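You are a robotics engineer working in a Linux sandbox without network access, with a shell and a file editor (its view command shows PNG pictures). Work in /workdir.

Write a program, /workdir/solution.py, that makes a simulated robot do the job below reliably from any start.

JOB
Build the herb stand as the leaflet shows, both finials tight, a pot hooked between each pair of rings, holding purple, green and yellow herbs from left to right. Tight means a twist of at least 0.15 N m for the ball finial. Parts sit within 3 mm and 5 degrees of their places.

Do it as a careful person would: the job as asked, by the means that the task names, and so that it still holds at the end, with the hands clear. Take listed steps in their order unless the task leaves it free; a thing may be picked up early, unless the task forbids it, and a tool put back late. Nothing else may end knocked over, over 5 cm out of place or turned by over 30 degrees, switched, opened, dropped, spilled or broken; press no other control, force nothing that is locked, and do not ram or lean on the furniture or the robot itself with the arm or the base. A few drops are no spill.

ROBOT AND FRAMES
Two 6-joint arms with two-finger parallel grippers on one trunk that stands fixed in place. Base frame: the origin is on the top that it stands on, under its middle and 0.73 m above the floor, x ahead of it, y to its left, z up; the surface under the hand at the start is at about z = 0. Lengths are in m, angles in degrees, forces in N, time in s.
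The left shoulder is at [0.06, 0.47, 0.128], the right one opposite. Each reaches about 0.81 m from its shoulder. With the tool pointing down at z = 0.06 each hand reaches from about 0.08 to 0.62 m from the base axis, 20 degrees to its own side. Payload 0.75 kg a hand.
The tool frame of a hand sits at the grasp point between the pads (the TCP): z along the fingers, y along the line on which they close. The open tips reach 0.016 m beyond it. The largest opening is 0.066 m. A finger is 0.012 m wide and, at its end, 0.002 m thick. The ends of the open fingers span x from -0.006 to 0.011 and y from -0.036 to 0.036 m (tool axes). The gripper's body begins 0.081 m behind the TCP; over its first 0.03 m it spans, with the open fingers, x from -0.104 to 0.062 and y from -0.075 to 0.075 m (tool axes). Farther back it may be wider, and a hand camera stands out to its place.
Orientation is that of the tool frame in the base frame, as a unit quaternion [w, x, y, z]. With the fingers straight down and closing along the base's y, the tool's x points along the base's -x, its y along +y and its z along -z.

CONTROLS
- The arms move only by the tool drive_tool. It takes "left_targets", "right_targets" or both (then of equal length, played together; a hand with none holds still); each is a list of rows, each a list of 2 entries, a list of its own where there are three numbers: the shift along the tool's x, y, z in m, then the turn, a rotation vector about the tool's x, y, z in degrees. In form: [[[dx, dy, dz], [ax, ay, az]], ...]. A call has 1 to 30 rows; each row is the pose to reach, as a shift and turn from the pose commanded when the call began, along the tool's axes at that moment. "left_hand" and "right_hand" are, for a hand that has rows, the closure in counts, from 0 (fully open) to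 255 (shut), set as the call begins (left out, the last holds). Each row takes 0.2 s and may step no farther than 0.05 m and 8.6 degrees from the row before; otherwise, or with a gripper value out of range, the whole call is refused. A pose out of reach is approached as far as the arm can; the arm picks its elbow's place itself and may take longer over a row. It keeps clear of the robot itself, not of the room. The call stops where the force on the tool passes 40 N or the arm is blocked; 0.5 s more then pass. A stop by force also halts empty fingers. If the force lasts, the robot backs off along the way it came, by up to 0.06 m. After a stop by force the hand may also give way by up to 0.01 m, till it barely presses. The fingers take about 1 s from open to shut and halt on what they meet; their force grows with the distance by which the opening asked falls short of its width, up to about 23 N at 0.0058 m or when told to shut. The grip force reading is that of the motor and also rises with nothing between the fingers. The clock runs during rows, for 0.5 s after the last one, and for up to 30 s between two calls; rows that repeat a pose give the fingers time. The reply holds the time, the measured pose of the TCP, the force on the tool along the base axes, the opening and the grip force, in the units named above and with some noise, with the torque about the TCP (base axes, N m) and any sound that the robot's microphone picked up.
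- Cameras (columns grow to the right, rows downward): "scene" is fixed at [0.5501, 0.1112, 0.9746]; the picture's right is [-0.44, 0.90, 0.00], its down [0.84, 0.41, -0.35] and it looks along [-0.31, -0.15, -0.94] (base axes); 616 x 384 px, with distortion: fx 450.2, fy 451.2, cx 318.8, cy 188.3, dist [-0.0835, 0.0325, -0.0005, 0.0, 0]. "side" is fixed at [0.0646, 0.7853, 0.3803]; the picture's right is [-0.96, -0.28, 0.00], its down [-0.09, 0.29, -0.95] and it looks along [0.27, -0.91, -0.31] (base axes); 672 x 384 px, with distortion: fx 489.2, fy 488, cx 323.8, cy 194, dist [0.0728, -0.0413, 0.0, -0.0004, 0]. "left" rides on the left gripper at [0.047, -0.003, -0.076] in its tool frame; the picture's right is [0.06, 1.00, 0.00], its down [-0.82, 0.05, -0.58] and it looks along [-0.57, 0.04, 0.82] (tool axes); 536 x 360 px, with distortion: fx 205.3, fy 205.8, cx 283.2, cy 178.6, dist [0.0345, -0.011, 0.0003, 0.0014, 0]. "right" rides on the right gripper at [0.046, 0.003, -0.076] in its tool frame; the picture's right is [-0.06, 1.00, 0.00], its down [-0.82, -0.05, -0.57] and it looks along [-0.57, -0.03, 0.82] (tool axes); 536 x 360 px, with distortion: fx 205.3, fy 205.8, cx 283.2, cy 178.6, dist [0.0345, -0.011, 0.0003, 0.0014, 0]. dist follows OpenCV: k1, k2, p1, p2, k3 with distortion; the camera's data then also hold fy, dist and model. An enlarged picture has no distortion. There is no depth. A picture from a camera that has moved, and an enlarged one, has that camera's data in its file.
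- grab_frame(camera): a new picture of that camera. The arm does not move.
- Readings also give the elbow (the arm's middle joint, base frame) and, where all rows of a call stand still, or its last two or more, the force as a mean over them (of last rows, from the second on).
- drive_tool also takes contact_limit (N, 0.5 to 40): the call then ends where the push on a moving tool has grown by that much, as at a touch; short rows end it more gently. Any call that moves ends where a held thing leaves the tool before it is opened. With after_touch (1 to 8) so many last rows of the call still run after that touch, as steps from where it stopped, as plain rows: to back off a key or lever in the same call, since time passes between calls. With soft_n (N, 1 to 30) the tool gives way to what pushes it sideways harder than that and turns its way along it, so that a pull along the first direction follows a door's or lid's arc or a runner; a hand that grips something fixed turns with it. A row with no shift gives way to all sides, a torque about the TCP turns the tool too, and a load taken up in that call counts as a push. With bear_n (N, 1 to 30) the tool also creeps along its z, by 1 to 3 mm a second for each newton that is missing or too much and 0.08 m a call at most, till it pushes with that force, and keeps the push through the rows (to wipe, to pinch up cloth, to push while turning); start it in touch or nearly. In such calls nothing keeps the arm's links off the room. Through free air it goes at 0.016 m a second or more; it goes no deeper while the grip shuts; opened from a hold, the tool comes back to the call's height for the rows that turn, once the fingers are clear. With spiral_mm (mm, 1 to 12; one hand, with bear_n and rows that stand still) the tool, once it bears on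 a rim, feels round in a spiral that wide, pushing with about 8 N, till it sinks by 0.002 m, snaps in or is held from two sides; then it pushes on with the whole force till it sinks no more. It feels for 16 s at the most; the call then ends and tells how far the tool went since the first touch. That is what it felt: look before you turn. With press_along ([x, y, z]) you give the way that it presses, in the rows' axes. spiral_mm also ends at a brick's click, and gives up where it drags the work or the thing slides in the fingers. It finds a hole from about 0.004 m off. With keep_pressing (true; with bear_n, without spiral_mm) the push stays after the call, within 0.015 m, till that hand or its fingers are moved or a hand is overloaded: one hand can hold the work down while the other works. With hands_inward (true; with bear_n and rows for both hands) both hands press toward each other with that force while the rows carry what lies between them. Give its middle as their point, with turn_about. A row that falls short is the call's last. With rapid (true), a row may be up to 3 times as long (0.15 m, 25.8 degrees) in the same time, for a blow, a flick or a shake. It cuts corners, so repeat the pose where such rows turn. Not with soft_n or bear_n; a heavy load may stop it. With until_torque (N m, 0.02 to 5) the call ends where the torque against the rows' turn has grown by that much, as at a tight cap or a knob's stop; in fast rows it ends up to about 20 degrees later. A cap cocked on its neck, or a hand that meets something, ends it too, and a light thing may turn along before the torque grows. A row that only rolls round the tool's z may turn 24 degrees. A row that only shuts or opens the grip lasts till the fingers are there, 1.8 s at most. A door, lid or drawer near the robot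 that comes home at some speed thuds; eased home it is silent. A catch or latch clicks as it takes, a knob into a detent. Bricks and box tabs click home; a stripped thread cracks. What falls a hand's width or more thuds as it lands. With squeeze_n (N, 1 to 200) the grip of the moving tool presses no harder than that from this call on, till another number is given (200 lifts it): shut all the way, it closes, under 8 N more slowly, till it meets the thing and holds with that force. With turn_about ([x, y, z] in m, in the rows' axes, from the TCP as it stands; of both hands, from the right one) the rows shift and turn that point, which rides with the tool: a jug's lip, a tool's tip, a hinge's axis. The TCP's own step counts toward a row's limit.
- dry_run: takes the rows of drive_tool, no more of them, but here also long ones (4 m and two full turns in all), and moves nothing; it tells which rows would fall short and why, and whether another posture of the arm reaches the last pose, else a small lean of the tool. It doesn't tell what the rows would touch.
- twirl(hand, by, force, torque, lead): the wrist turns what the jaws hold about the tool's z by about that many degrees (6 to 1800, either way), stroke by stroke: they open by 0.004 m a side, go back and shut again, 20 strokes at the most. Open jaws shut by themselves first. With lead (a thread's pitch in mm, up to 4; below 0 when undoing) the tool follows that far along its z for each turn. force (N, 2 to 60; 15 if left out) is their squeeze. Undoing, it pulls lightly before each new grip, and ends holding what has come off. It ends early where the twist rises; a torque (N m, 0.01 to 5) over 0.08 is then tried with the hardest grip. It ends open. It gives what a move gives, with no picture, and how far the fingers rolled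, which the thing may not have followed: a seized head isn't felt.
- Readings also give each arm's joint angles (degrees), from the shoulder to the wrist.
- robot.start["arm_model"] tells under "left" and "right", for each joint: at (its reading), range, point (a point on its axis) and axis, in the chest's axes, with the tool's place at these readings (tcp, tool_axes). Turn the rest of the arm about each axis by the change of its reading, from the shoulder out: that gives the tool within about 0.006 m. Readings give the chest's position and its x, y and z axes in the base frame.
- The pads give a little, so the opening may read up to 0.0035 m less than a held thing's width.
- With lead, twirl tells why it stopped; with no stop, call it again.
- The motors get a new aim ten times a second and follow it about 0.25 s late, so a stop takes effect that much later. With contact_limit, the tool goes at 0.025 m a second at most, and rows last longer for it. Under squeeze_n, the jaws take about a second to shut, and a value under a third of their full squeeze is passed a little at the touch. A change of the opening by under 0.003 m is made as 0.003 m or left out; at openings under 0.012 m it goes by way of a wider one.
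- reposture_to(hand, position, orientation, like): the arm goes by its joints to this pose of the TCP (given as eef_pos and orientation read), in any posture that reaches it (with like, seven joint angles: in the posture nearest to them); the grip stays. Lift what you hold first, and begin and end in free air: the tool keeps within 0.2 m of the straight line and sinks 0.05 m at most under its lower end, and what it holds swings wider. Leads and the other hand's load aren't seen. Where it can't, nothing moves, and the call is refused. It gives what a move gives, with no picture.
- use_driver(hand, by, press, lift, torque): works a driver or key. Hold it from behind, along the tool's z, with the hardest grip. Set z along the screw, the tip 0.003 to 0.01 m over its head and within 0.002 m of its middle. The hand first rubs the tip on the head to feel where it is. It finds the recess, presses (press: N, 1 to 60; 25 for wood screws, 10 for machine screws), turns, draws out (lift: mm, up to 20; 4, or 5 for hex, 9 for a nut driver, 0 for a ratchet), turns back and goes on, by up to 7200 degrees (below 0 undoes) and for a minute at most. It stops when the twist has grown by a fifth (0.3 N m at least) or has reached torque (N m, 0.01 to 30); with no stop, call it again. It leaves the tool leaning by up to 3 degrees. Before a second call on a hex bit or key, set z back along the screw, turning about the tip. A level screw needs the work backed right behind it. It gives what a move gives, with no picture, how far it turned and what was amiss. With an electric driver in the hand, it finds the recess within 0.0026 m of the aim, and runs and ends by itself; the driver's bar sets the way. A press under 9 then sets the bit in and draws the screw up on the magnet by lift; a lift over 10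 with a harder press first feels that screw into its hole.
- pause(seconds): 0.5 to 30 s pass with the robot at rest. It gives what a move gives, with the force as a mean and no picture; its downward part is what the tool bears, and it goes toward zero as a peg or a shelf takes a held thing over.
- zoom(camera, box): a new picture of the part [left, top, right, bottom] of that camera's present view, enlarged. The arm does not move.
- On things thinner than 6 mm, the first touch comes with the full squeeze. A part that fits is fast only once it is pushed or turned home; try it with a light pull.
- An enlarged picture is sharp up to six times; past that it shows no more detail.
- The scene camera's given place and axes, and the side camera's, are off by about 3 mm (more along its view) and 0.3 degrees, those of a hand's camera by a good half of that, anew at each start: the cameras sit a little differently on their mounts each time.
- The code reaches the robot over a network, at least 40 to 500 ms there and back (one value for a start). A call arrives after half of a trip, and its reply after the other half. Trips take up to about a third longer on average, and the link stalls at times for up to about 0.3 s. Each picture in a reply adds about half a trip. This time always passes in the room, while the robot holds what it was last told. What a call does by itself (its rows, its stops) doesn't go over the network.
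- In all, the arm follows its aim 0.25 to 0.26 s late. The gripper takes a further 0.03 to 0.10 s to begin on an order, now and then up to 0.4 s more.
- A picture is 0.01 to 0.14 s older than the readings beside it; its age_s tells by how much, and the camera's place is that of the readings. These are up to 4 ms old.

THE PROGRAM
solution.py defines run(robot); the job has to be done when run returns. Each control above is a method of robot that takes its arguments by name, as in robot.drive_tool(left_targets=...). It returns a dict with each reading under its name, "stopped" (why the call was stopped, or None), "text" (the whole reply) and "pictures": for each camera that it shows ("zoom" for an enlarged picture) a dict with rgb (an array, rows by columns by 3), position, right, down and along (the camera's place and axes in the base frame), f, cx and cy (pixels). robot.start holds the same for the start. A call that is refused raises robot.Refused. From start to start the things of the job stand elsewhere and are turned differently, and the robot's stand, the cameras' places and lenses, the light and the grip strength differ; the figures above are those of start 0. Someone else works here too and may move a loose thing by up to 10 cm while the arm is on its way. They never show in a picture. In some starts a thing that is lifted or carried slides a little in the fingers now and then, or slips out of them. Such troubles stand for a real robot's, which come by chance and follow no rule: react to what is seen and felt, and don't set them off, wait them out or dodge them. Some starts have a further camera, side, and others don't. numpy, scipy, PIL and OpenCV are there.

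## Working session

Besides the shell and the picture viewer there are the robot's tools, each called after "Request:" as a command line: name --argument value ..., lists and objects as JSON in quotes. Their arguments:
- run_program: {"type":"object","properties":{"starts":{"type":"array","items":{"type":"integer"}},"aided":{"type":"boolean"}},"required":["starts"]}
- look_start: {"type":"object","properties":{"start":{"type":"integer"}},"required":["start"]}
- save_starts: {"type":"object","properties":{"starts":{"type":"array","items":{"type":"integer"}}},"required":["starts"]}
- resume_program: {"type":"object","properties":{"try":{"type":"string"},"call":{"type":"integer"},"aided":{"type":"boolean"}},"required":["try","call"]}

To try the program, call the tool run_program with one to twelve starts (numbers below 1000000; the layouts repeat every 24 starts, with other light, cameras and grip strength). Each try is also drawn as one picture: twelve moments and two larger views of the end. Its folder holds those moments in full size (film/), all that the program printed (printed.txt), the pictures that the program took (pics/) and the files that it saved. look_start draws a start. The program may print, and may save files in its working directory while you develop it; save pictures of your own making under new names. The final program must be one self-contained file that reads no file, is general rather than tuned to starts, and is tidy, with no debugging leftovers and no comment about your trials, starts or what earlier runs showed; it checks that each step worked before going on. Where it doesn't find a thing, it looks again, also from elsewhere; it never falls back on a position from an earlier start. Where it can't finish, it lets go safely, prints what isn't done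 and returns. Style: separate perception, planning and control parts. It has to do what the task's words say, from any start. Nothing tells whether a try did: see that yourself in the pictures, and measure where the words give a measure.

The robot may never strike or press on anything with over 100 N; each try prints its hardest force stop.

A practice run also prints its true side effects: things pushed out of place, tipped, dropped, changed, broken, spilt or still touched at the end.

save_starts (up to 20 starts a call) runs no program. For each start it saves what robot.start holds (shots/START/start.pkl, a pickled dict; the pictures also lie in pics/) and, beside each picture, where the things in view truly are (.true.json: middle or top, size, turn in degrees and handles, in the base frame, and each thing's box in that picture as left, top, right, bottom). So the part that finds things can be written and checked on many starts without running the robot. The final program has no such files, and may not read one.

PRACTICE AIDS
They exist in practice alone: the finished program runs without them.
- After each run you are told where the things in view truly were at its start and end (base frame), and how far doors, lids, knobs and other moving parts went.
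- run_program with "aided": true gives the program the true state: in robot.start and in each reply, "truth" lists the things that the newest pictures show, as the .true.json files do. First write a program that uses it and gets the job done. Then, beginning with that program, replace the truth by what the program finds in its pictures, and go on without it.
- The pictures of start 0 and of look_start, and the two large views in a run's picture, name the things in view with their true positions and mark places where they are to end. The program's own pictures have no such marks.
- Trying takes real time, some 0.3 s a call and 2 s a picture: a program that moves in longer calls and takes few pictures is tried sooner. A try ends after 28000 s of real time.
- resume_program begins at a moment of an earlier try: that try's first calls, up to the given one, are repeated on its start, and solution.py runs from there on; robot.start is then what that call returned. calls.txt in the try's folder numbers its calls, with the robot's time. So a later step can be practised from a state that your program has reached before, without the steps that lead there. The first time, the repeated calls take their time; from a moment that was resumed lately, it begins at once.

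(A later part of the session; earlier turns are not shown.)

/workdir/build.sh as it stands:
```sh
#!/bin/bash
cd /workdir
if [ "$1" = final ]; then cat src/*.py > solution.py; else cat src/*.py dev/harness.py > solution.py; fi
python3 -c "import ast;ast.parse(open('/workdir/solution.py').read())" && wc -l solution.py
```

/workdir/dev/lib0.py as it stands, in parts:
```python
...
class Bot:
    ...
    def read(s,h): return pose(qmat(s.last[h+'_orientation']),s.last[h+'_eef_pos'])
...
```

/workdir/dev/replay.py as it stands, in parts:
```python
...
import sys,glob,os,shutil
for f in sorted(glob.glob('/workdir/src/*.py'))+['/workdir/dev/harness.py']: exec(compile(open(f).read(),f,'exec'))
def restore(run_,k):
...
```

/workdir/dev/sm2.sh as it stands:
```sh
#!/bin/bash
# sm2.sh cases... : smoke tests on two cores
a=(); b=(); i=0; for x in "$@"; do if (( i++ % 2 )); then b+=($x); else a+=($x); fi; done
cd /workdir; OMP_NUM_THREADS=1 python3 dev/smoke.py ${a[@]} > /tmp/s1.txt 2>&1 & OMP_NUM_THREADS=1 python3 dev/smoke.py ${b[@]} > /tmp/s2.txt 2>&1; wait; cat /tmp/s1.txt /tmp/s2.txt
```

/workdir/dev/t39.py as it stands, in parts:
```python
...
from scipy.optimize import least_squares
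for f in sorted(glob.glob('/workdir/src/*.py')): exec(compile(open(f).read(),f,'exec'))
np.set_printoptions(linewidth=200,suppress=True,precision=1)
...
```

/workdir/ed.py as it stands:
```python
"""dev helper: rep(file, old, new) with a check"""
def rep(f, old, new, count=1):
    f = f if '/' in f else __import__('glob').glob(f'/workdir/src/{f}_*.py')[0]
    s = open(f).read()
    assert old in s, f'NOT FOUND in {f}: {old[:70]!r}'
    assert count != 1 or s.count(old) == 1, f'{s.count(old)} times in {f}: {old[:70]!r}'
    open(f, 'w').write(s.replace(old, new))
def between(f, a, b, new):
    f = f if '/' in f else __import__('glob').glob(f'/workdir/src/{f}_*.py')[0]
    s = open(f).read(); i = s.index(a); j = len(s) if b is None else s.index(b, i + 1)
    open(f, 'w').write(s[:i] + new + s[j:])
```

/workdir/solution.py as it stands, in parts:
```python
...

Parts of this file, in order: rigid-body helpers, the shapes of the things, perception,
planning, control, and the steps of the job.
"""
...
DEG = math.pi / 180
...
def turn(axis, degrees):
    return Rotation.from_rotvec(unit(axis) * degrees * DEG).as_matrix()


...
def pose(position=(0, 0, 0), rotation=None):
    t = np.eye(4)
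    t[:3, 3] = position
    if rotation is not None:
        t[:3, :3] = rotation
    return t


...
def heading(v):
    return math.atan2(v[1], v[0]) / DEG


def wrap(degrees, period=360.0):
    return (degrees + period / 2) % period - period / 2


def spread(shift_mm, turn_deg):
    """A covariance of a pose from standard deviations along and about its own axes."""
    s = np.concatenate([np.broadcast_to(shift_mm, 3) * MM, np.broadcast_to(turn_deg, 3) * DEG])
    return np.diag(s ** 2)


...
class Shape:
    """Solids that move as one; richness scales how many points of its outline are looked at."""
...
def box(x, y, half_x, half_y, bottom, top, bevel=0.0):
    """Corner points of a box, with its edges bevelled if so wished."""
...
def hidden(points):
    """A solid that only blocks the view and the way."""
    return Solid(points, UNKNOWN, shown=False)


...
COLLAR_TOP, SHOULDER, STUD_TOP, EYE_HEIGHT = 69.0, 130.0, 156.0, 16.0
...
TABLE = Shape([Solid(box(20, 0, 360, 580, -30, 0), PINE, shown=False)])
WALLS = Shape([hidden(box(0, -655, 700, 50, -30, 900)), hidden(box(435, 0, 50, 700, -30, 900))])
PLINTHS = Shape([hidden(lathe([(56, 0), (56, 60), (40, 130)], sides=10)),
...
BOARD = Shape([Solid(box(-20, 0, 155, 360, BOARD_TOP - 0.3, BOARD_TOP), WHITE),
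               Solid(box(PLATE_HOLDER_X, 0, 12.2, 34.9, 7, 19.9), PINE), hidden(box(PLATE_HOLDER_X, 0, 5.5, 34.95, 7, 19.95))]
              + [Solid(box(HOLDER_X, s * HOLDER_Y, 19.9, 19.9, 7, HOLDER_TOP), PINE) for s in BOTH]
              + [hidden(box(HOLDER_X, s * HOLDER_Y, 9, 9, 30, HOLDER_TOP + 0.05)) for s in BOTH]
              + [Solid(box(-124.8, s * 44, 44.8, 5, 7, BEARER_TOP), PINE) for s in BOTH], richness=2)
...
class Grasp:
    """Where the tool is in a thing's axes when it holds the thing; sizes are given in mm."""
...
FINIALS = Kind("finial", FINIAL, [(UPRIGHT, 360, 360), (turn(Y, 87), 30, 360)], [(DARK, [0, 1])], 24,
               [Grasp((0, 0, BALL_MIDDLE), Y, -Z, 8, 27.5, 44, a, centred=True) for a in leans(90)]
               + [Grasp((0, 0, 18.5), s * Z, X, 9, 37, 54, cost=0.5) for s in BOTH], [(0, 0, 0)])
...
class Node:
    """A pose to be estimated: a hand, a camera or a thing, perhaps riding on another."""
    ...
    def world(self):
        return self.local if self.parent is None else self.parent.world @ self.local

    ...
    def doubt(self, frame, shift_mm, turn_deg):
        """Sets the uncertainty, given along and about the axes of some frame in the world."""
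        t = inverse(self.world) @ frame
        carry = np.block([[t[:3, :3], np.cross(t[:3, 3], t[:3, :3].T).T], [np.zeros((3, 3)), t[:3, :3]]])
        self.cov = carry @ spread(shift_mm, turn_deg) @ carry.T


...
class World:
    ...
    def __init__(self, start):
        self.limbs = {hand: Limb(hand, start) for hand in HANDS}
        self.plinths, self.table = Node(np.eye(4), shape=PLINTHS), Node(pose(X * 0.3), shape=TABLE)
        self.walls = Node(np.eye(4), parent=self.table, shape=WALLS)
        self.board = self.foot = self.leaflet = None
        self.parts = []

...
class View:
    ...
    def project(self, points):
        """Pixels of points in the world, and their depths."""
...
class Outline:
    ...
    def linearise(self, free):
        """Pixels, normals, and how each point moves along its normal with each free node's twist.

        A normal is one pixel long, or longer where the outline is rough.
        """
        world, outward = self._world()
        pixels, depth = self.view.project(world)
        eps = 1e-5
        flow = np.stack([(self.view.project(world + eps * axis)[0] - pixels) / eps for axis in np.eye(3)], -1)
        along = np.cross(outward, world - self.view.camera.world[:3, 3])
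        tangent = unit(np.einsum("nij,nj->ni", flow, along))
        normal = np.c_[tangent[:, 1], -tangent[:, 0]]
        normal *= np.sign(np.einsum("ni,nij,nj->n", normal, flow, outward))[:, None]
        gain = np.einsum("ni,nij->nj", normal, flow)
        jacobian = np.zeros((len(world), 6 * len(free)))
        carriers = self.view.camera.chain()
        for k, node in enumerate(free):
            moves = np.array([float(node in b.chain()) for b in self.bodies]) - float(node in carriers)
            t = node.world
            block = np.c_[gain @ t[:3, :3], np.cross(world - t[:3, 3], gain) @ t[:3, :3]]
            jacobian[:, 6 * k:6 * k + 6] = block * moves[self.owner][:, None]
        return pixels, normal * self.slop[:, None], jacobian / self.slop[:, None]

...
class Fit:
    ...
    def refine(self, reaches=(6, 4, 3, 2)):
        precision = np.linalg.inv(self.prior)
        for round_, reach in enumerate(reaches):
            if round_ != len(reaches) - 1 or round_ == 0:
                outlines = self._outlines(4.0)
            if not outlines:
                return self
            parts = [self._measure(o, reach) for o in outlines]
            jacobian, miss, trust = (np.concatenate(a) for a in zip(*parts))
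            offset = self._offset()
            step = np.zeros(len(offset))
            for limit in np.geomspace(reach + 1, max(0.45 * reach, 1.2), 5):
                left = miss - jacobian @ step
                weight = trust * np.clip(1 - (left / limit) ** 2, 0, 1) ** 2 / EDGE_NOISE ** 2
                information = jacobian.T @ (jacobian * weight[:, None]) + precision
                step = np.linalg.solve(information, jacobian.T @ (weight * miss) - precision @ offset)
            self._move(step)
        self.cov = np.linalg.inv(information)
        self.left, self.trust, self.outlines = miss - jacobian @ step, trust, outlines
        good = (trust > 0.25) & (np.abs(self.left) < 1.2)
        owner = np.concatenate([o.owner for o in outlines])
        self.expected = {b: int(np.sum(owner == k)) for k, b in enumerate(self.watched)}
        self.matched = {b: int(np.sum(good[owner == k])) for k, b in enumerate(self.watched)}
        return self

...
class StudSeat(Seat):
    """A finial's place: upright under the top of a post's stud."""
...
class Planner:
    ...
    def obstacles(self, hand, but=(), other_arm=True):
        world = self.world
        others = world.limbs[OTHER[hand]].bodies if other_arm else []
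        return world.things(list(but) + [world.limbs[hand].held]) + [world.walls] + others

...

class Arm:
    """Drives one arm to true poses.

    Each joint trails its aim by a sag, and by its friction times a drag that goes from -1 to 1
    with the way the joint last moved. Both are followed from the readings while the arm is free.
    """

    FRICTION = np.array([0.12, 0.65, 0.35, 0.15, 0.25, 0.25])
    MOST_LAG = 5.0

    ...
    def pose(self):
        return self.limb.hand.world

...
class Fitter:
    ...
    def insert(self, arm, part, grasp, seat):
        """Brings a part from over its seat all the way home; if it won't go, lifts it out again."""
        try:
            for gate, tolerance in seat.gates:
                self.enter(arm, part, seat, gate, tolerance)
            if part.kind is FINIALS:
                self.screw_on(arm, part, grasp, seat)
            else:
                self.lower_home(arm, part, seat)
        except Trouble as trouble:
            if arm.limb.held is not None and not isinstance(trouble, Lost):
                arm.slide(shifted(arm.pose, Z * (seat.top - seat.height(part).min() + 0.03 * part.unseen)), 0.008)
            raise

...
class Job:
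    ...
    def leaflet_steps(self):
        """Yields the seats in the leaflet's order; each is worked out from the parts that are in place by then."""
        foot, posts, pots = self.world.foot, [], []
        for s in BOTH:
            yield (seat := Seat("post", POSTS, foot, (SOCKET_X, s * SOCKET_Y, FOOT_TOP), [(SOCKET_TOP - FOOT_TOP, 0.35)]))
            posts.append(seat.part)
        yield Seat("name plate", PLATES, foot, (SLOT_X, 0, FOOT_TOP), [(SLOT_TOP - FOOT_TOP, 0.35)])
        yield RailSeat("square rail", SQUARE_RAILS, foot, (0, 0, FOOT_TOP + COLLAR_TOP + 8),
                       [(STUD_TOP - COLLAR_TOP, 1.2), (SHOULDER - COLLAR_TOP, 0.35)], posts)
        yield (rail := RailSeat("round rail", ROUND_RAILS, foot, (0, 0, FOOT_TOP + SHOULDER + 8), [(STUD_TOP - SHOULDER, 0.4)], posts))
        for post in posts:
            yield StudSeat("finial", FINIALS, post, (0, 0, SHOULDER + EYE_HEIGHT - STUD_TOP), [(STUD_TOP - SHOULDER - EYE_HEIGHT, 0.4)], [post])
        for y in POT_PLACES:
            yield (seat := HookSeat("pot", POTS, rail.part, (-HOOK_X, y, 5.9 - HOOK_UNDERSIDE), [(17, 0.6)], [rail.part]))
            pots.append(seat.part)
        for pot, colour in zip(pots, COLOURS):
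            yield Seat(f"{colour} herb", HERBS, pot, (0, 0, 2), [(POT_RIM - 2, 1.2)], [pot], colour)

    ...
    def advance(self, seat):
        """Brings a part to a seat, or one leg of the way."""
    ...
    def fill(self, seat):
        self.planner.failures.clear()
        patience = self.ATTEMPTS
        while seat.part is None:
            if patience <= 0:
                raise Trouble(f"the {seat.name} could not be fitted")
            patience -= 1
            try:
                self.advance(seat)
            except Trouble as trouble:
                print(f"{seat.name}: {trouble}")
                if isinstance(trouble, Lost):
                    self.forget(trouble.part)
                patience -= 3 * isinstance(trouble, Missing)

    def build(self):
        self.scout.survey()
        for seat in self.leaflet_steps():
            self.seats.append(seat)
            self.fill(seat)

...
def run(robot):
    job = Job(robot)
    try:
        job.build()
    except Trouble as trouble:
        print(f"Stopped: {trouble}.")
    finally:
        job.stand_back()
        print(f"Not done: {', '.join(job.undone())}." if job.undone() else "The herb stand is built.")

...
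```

View /workdir/v/m.png

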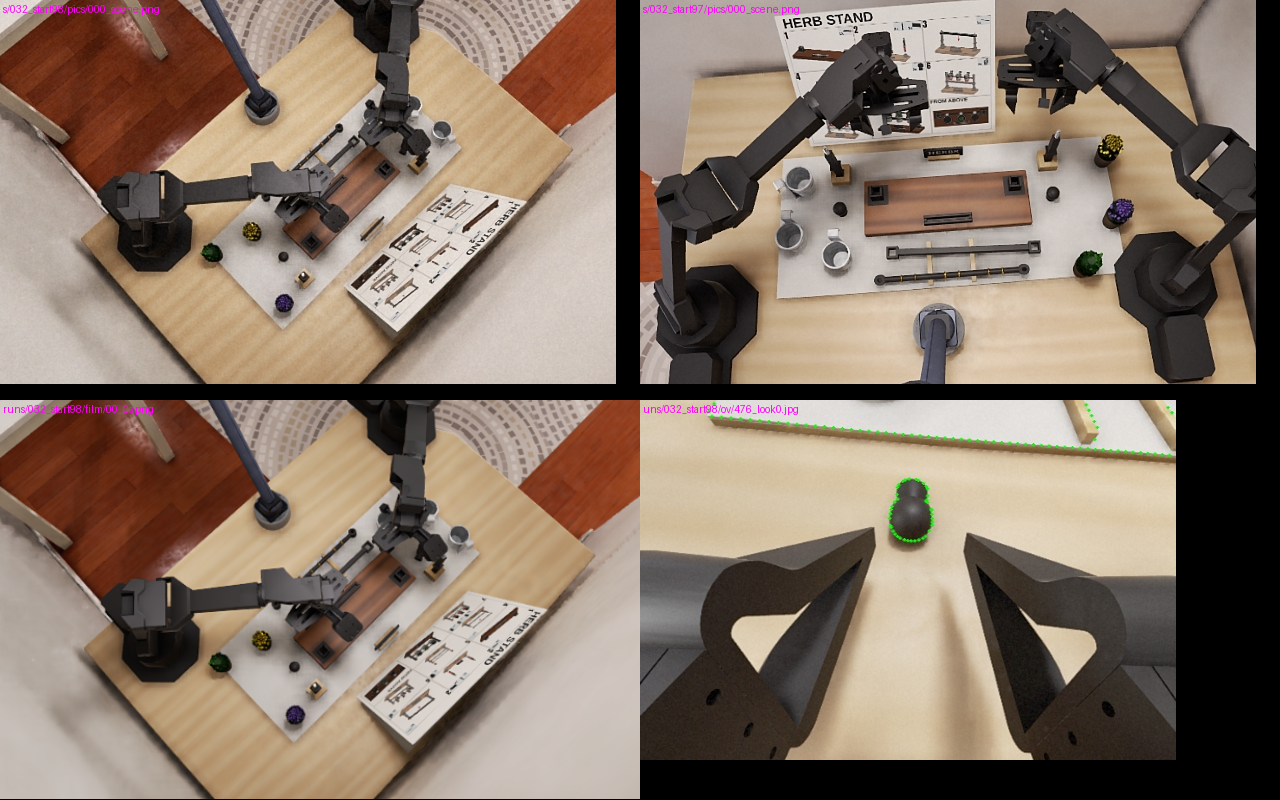

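```bash
cd /workdir && cat > /tmp/e2.py <<'EOF'
exec(open('/workdir/ed.py').read())
rep('b', "WALLS = Shape([hidden(box(0, -655, 700, 50, -30, 900)), hidden(box(435, 0, 50, 700, -30, 900))])",
 "BOUNDS = Shape([hidden(box(0, -655, 700, 50, -30, 900)), hidden(box(435, 0, 50, 700, -30, 900)), hidden(box(0, 0, 900, 900, -30, 0))])")
rep('d', "self.walls = Node(np.eye(4), parent=self.table, shape=WALLS)", "self.bounds = Node(np.eye(4), parent=self.table, shape=BOUNDS)")
rep('g', "[world.walls]", "[world.bounds]")
EOF
python3 /tmp/e2.py; grep -n "walls\|WALLS" -r src dev/*.py | head; ./build.sh final; python3 -m pyflakes solution.py 2>&1 | head; python3 - <<'EOF'
import ast,re,collections
src=open('/workdir/solution.py').read(); t=ast.parse(src)
names=collections.Counter(re.findall(r'[A-Za-z_]\w*',src))
defs=set()
for n in ast.walk(t):
    if isinstance(n,(ast.FunctionDef,ast.ClassDef)): defs.add(n.name)
    if isinstance(n,ast.Name) and isinstance(n.ctx,ast.Store): defs.add(n.id)
    if isinstance(n,ast.Attribute) and isinstance(n.ctx,ast.Store): defs.add(n.attr)
    if isinstance(n,ast.arg): defs.add(n.arg)
print('once:',[d for d in defs if names[d]==1])
loads={n.attr for n in ast.walk(t) if isinstance(n,ast.Attribute) and isinstance(n.ctx,ast.Load)}
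print('attr never read:',{n.attr for n in ast.walk(t) if isinstance(n,ast.Attribute) and isinstance(n.ctx,ast.Store)}-loads)
for f in ast.walk(t):
    if isinstance(f,ast.FunctionDef):
        used={n.id for n in ast.walk(f) if isinstance(n,ast.Name) and isinstance(n.ctx,ast.Load)}
        un=[a.arg for a in f.args.args if a.arg not in used and a.arg!='self']+[n.id for n in ast.walk(f) if isinstance(n,ast.Name) and isinstance(n.ctx,ast.Store) and n.id not in used and n.id!='_']
        if un: print(f.name,un)
print(max(len(l) for l in src.split('\n')), sum(len(l)>140 for l in src.split('\n')))
print([l for l in src.split('\n') if '#' in l and not l.startswith('# ===')])
print(re.findall(r'.*(?:open\(|print\(|import ).*',src))
EOF
```

```text
2558 solution.py
python3.13: No module named pyflakes
once: []
attr never read: {'trust', 'outlines'}
linearise ['depth']
145 5
['# Rigid-body helpers', '# Shapes of the things, as unions of convex solids (mm)', "# The gripper in tool axes; a finger is given from its pad's face.", '# The model of the arms and of the workplace', "    # The controller keeps these balls round the fingers (middle, radius) out of a drum round the arm's base (radius, height).", '# Perception: pictures, and fitting the outlines of known shapes to them', '# Planning: room to move, grasps, and ways', '# Control: driving an arm', '# The job: finding the parts', '# The job: taking parts up and setting them down', '# The job: fitting parts', "# The job: the leaflet's steps"]
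['import collections', 'import contextlib', 'import itertools', 'import math', 'import cv2', 'import numpy as np', 'from scipy.optimize import linprog', 'from scipy.spatial import ConvexHull', 'from scipy.spatial.transform import Rotation', '            print(f"{seat.name}: {loss}")', '                print(f"{seat.name}: {trouble}")', '                print(trouble)', '        print(f"Stopped: {trouble}.")', '        print(f"Not done: {\', \'.join(job.undone())}." if job.undone() else "The herb stand is built.")']
```

```bash
cd /workdir && cat > /tmp/e3.py <<'EOF'
exec(open('/workdir/ed.py').read())
rep('a', '''Parts of this file, in order: rigid-body helpers, the shapes of the things, perception,
planning, control, and the steps of the job.''', '''The shapes of all things are known. Their outlines are fitted to the pictures, which tells where
the parts are and also where the hands truly are. Each part is then planned into its seat, brought
there by eye, and looked at once more before the next one is taken.

Parts of this file, in order: rigid-body helpers, the shapes of the things, the model of the arms
and of the workplace, perception, planning, control, and the steps of the job.''')
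rep('e', "        pixels, depth = self.view.project(world)\n        eps", "        pixels = self.view.project(world)[0]\n        eps")
rep('h', '''class Arm:
    """Drives''', '''# Besides the troubles above, a fit may break down numerically on a poor picture.
SETBACKS = (Trouble, ValueError, ArithmeticError, cv2.error)


class Arm:
    """Drives''')
rep('j', '''                self.advance(seat)
            except Trouble as trouble:''', '''                self.advance(seat)
            except SETBACKS as trouble:''')
rep('j', '''            except Trouble as trouble:
                print(trouble)
        for _ in range(2):
            with contextlib.suppress(Trouble):''', '''            except SETBACKS as trouble:
                print(trouble)
        for _ in range(2):
            with contextlib.suppress(*SETBACKS):''')
rep('j', '''        job.build()
    except Trouble as trouble:''', '''        job.build()
    except (*SETBACKS, robot.Refused) as trouble:''')
EOF
python3 /tmp/e3.py; cat > build.py <<'EOF'
import glob, re, sys
s = '\n'.join(open(f).read() for f in sorted(glob.glob('/workdir/src/*.py')))
if sys.argv[1:] == ['final']:
    old = '''        self.left, self.trust, self.outlines = miss - jacobian @ step, trust, outlines
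        good = (trust > 0.25) & (np.abs(self.left) < 1.2)
'''
    assert old in s
    s = s.replace(old, '        good = (trust > 0.25) & (np.abs(miss - jacobian @ step) < 1.2)\n')
    s = re.sub(r'\n+(# =+\n# .*\n# =+)\n+', r'\n\n\n\1\n\n', s)
    s = re.sub(r'(# =+)\n\n(class|def) ', r'\1\n\n\n\2 ', s)
    s = re.sub(r'\n+\n(class|def) ', r'\n\n\n\1 ', s)
else:
    s += open('/workdir/dev/harness.py').read()
compile(s, 'solution.py', 'exec')
open('/workdir/solution.py', 'w').write(s)
print(len(s.split('\n')), 'lines')
EOF
printf '#!/bin/bash\ncd /workdir; python3 build.py "$@"\n' > build.sh; ./build.sh && timeout 400 dev/sm2.sh 0 1 2 3 | tail; ./build.sh final; python3 -c "import solution; print(solution.run)"; grep -n -B3 -A4 "^# The model of the arms" solution.py; awk 'length>140' solution.py
```

```text
2750 lines
--- 0 None cpu 46 t 793
--- 2 None cpu 47 t 765
--- 1 None cpu 29 t 744
--- 3 None cpu 54 t 797
2579 lines
<function run at 0x7f8975d91ee0>
343-
344-
345-# ======================================================================================
346:# The model of the arms and of the workplace
347-# ======================================================================================
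348-
349-
350-def about_z(a):
        yield Grasp((0, s * 28, 18), t * Z, X, 17.1 - (1.7 - 5 * math.sin(abs(lean) * DEG)) / math.cos(lean * DEG), 36, 52, lean, abs(lean) / 30)
             + [Grasp((0, 0, z), Y, -Z, 12, 14, 26, s * a, 1 + abs(z - 95) / 60) for z in (12, 38, 95, 118) for s in BOTH for a in (50, 62, 90)],
        self.doubt(self.parent.world @ pose(self.grasp.point), np.array([1.5, 0.5 * loose, 1.5]) * scale, np.array([loose, 3, loose]) * scale)
            board = Node(pose(placed[:3, 3] * [1, 1, 0], turn(Z, wrap(heading(placed[:3, 0]), 180))), spread((9, 9, 0), (0, 0, 3)), shape=BOARD)
            yield StudSeat("finial", FINIALS, post, (0, 0, SHOULDER + EYE_HEIGHT - STUD_TOP), [(STUD_TOP - SHOULDER - EYE_HEIGHT, 0.4)], [post])
```

```bash
cd /workdir && cat > /tmp/e4.py <<'EOF'
exec(open('/workdir/ed.py').read())
rep('b', '''        yield Grasp((0, s * 28, 18), t * Z, X, 17.1 - (1.7 - 5 * math.sin(abs(lean) * DEG)) / math.cos(lean * DEG), 36, 52, lean, abs(lean) / 30)''',
'''        depth = 17.1 - (1.7 - 5 * math.sin(abs(lean) * DEG)) / math.cos(lean * DEG)
        yield Grasp((0, s * 28, 18), t * Z, X, depth, 36, 52, lean, abs(lean) / 30)''')
rep('b', '''1 + abs(z - 95) / 60) for z in (12, 38, 95, 118) for s''', '''1 + abs(z - 95) / 60)
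                for z in (12, 38, 95, 118) for s''')
rep('d', '''        self.doubt(self.parent.world @ pose(self.grasp.point), np.array([1.5, 0.5 * loose, 1.5]) * scale, np.array([loose, 3, loose]) * scale)''',
'''        pads = self.parent.world @ pose(self.grasp.point)
        self.doubt(pads, np.array([1.5, 0.5 * loose, 1.5]) * scale, np.array([loose, 3, loose]) * scale)''')
rep('f', '''            board = Node(pose(placed[:3, 3] * [1, 1, 0], turn(Z, wrap(heading(placed[:3, 0]), 180))), spread((9, 9, 0), (0, 0, 3)), shape=BOARD)''',
'''            flat = pose(placed[:3, 3] * [1, 1, 0], turn(Z, wrap(heading(placed[:3, 0]), 180)))
            board = Node(flat, spread((9, 9, 0), (0, 0, 3)), shape=BOARD)''')
rep('j', '''        for post in posts:
            yield StudSeat("finial", FINIALS, post, (0, 0, SHOULDER + EYE_HEIGHT - STUD_TOP), [(STUD_TOP - SHOULDER - EYE_HEIGHT, 0.4)], [post])''',
'''        thread = STUD_TOP - SHOULDER - EYE_HEIGHT
        for post in posts:
            yield StudSeat("finial", FINIALS, post, (0, 0, -thread), [(thread, 0.4)], [post])''')
EOF
python3 /tmp/e4.py; ./build.sh && timeout 400 dev/sm2.sh 4 5 | tail; ./build.sh final; python3 -c "import solution"; awk 'length>140' solution.py; rm -rf src_f1; cp -r src src_f1; cp solution.py final_1.py; md5sum solution.py; tail -15 solution.py
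```

```text
2755 lines
--- 4 None cpu 47 t 791
--- 5 None cpu 28 t 730
2584 lines
6368aea9ffdb351ced99848dbd6b69c6  solution.py
                self.scout.park_both()

    def undone(self):
        return STEPS[sum(seat.part is not None for seat in self.seats):]


def run(robot):
    job = Job(robot)
    try:
        job.build()
    except (*SETBACKS, robot.Refused) as trouble:
        print(f"Stopped: {trouble}.")
    finally:
        job.stand_back()
        print(f"Not done: {', '.join(job.undone())}." if job.undone() else "The herb stand is built.")
```

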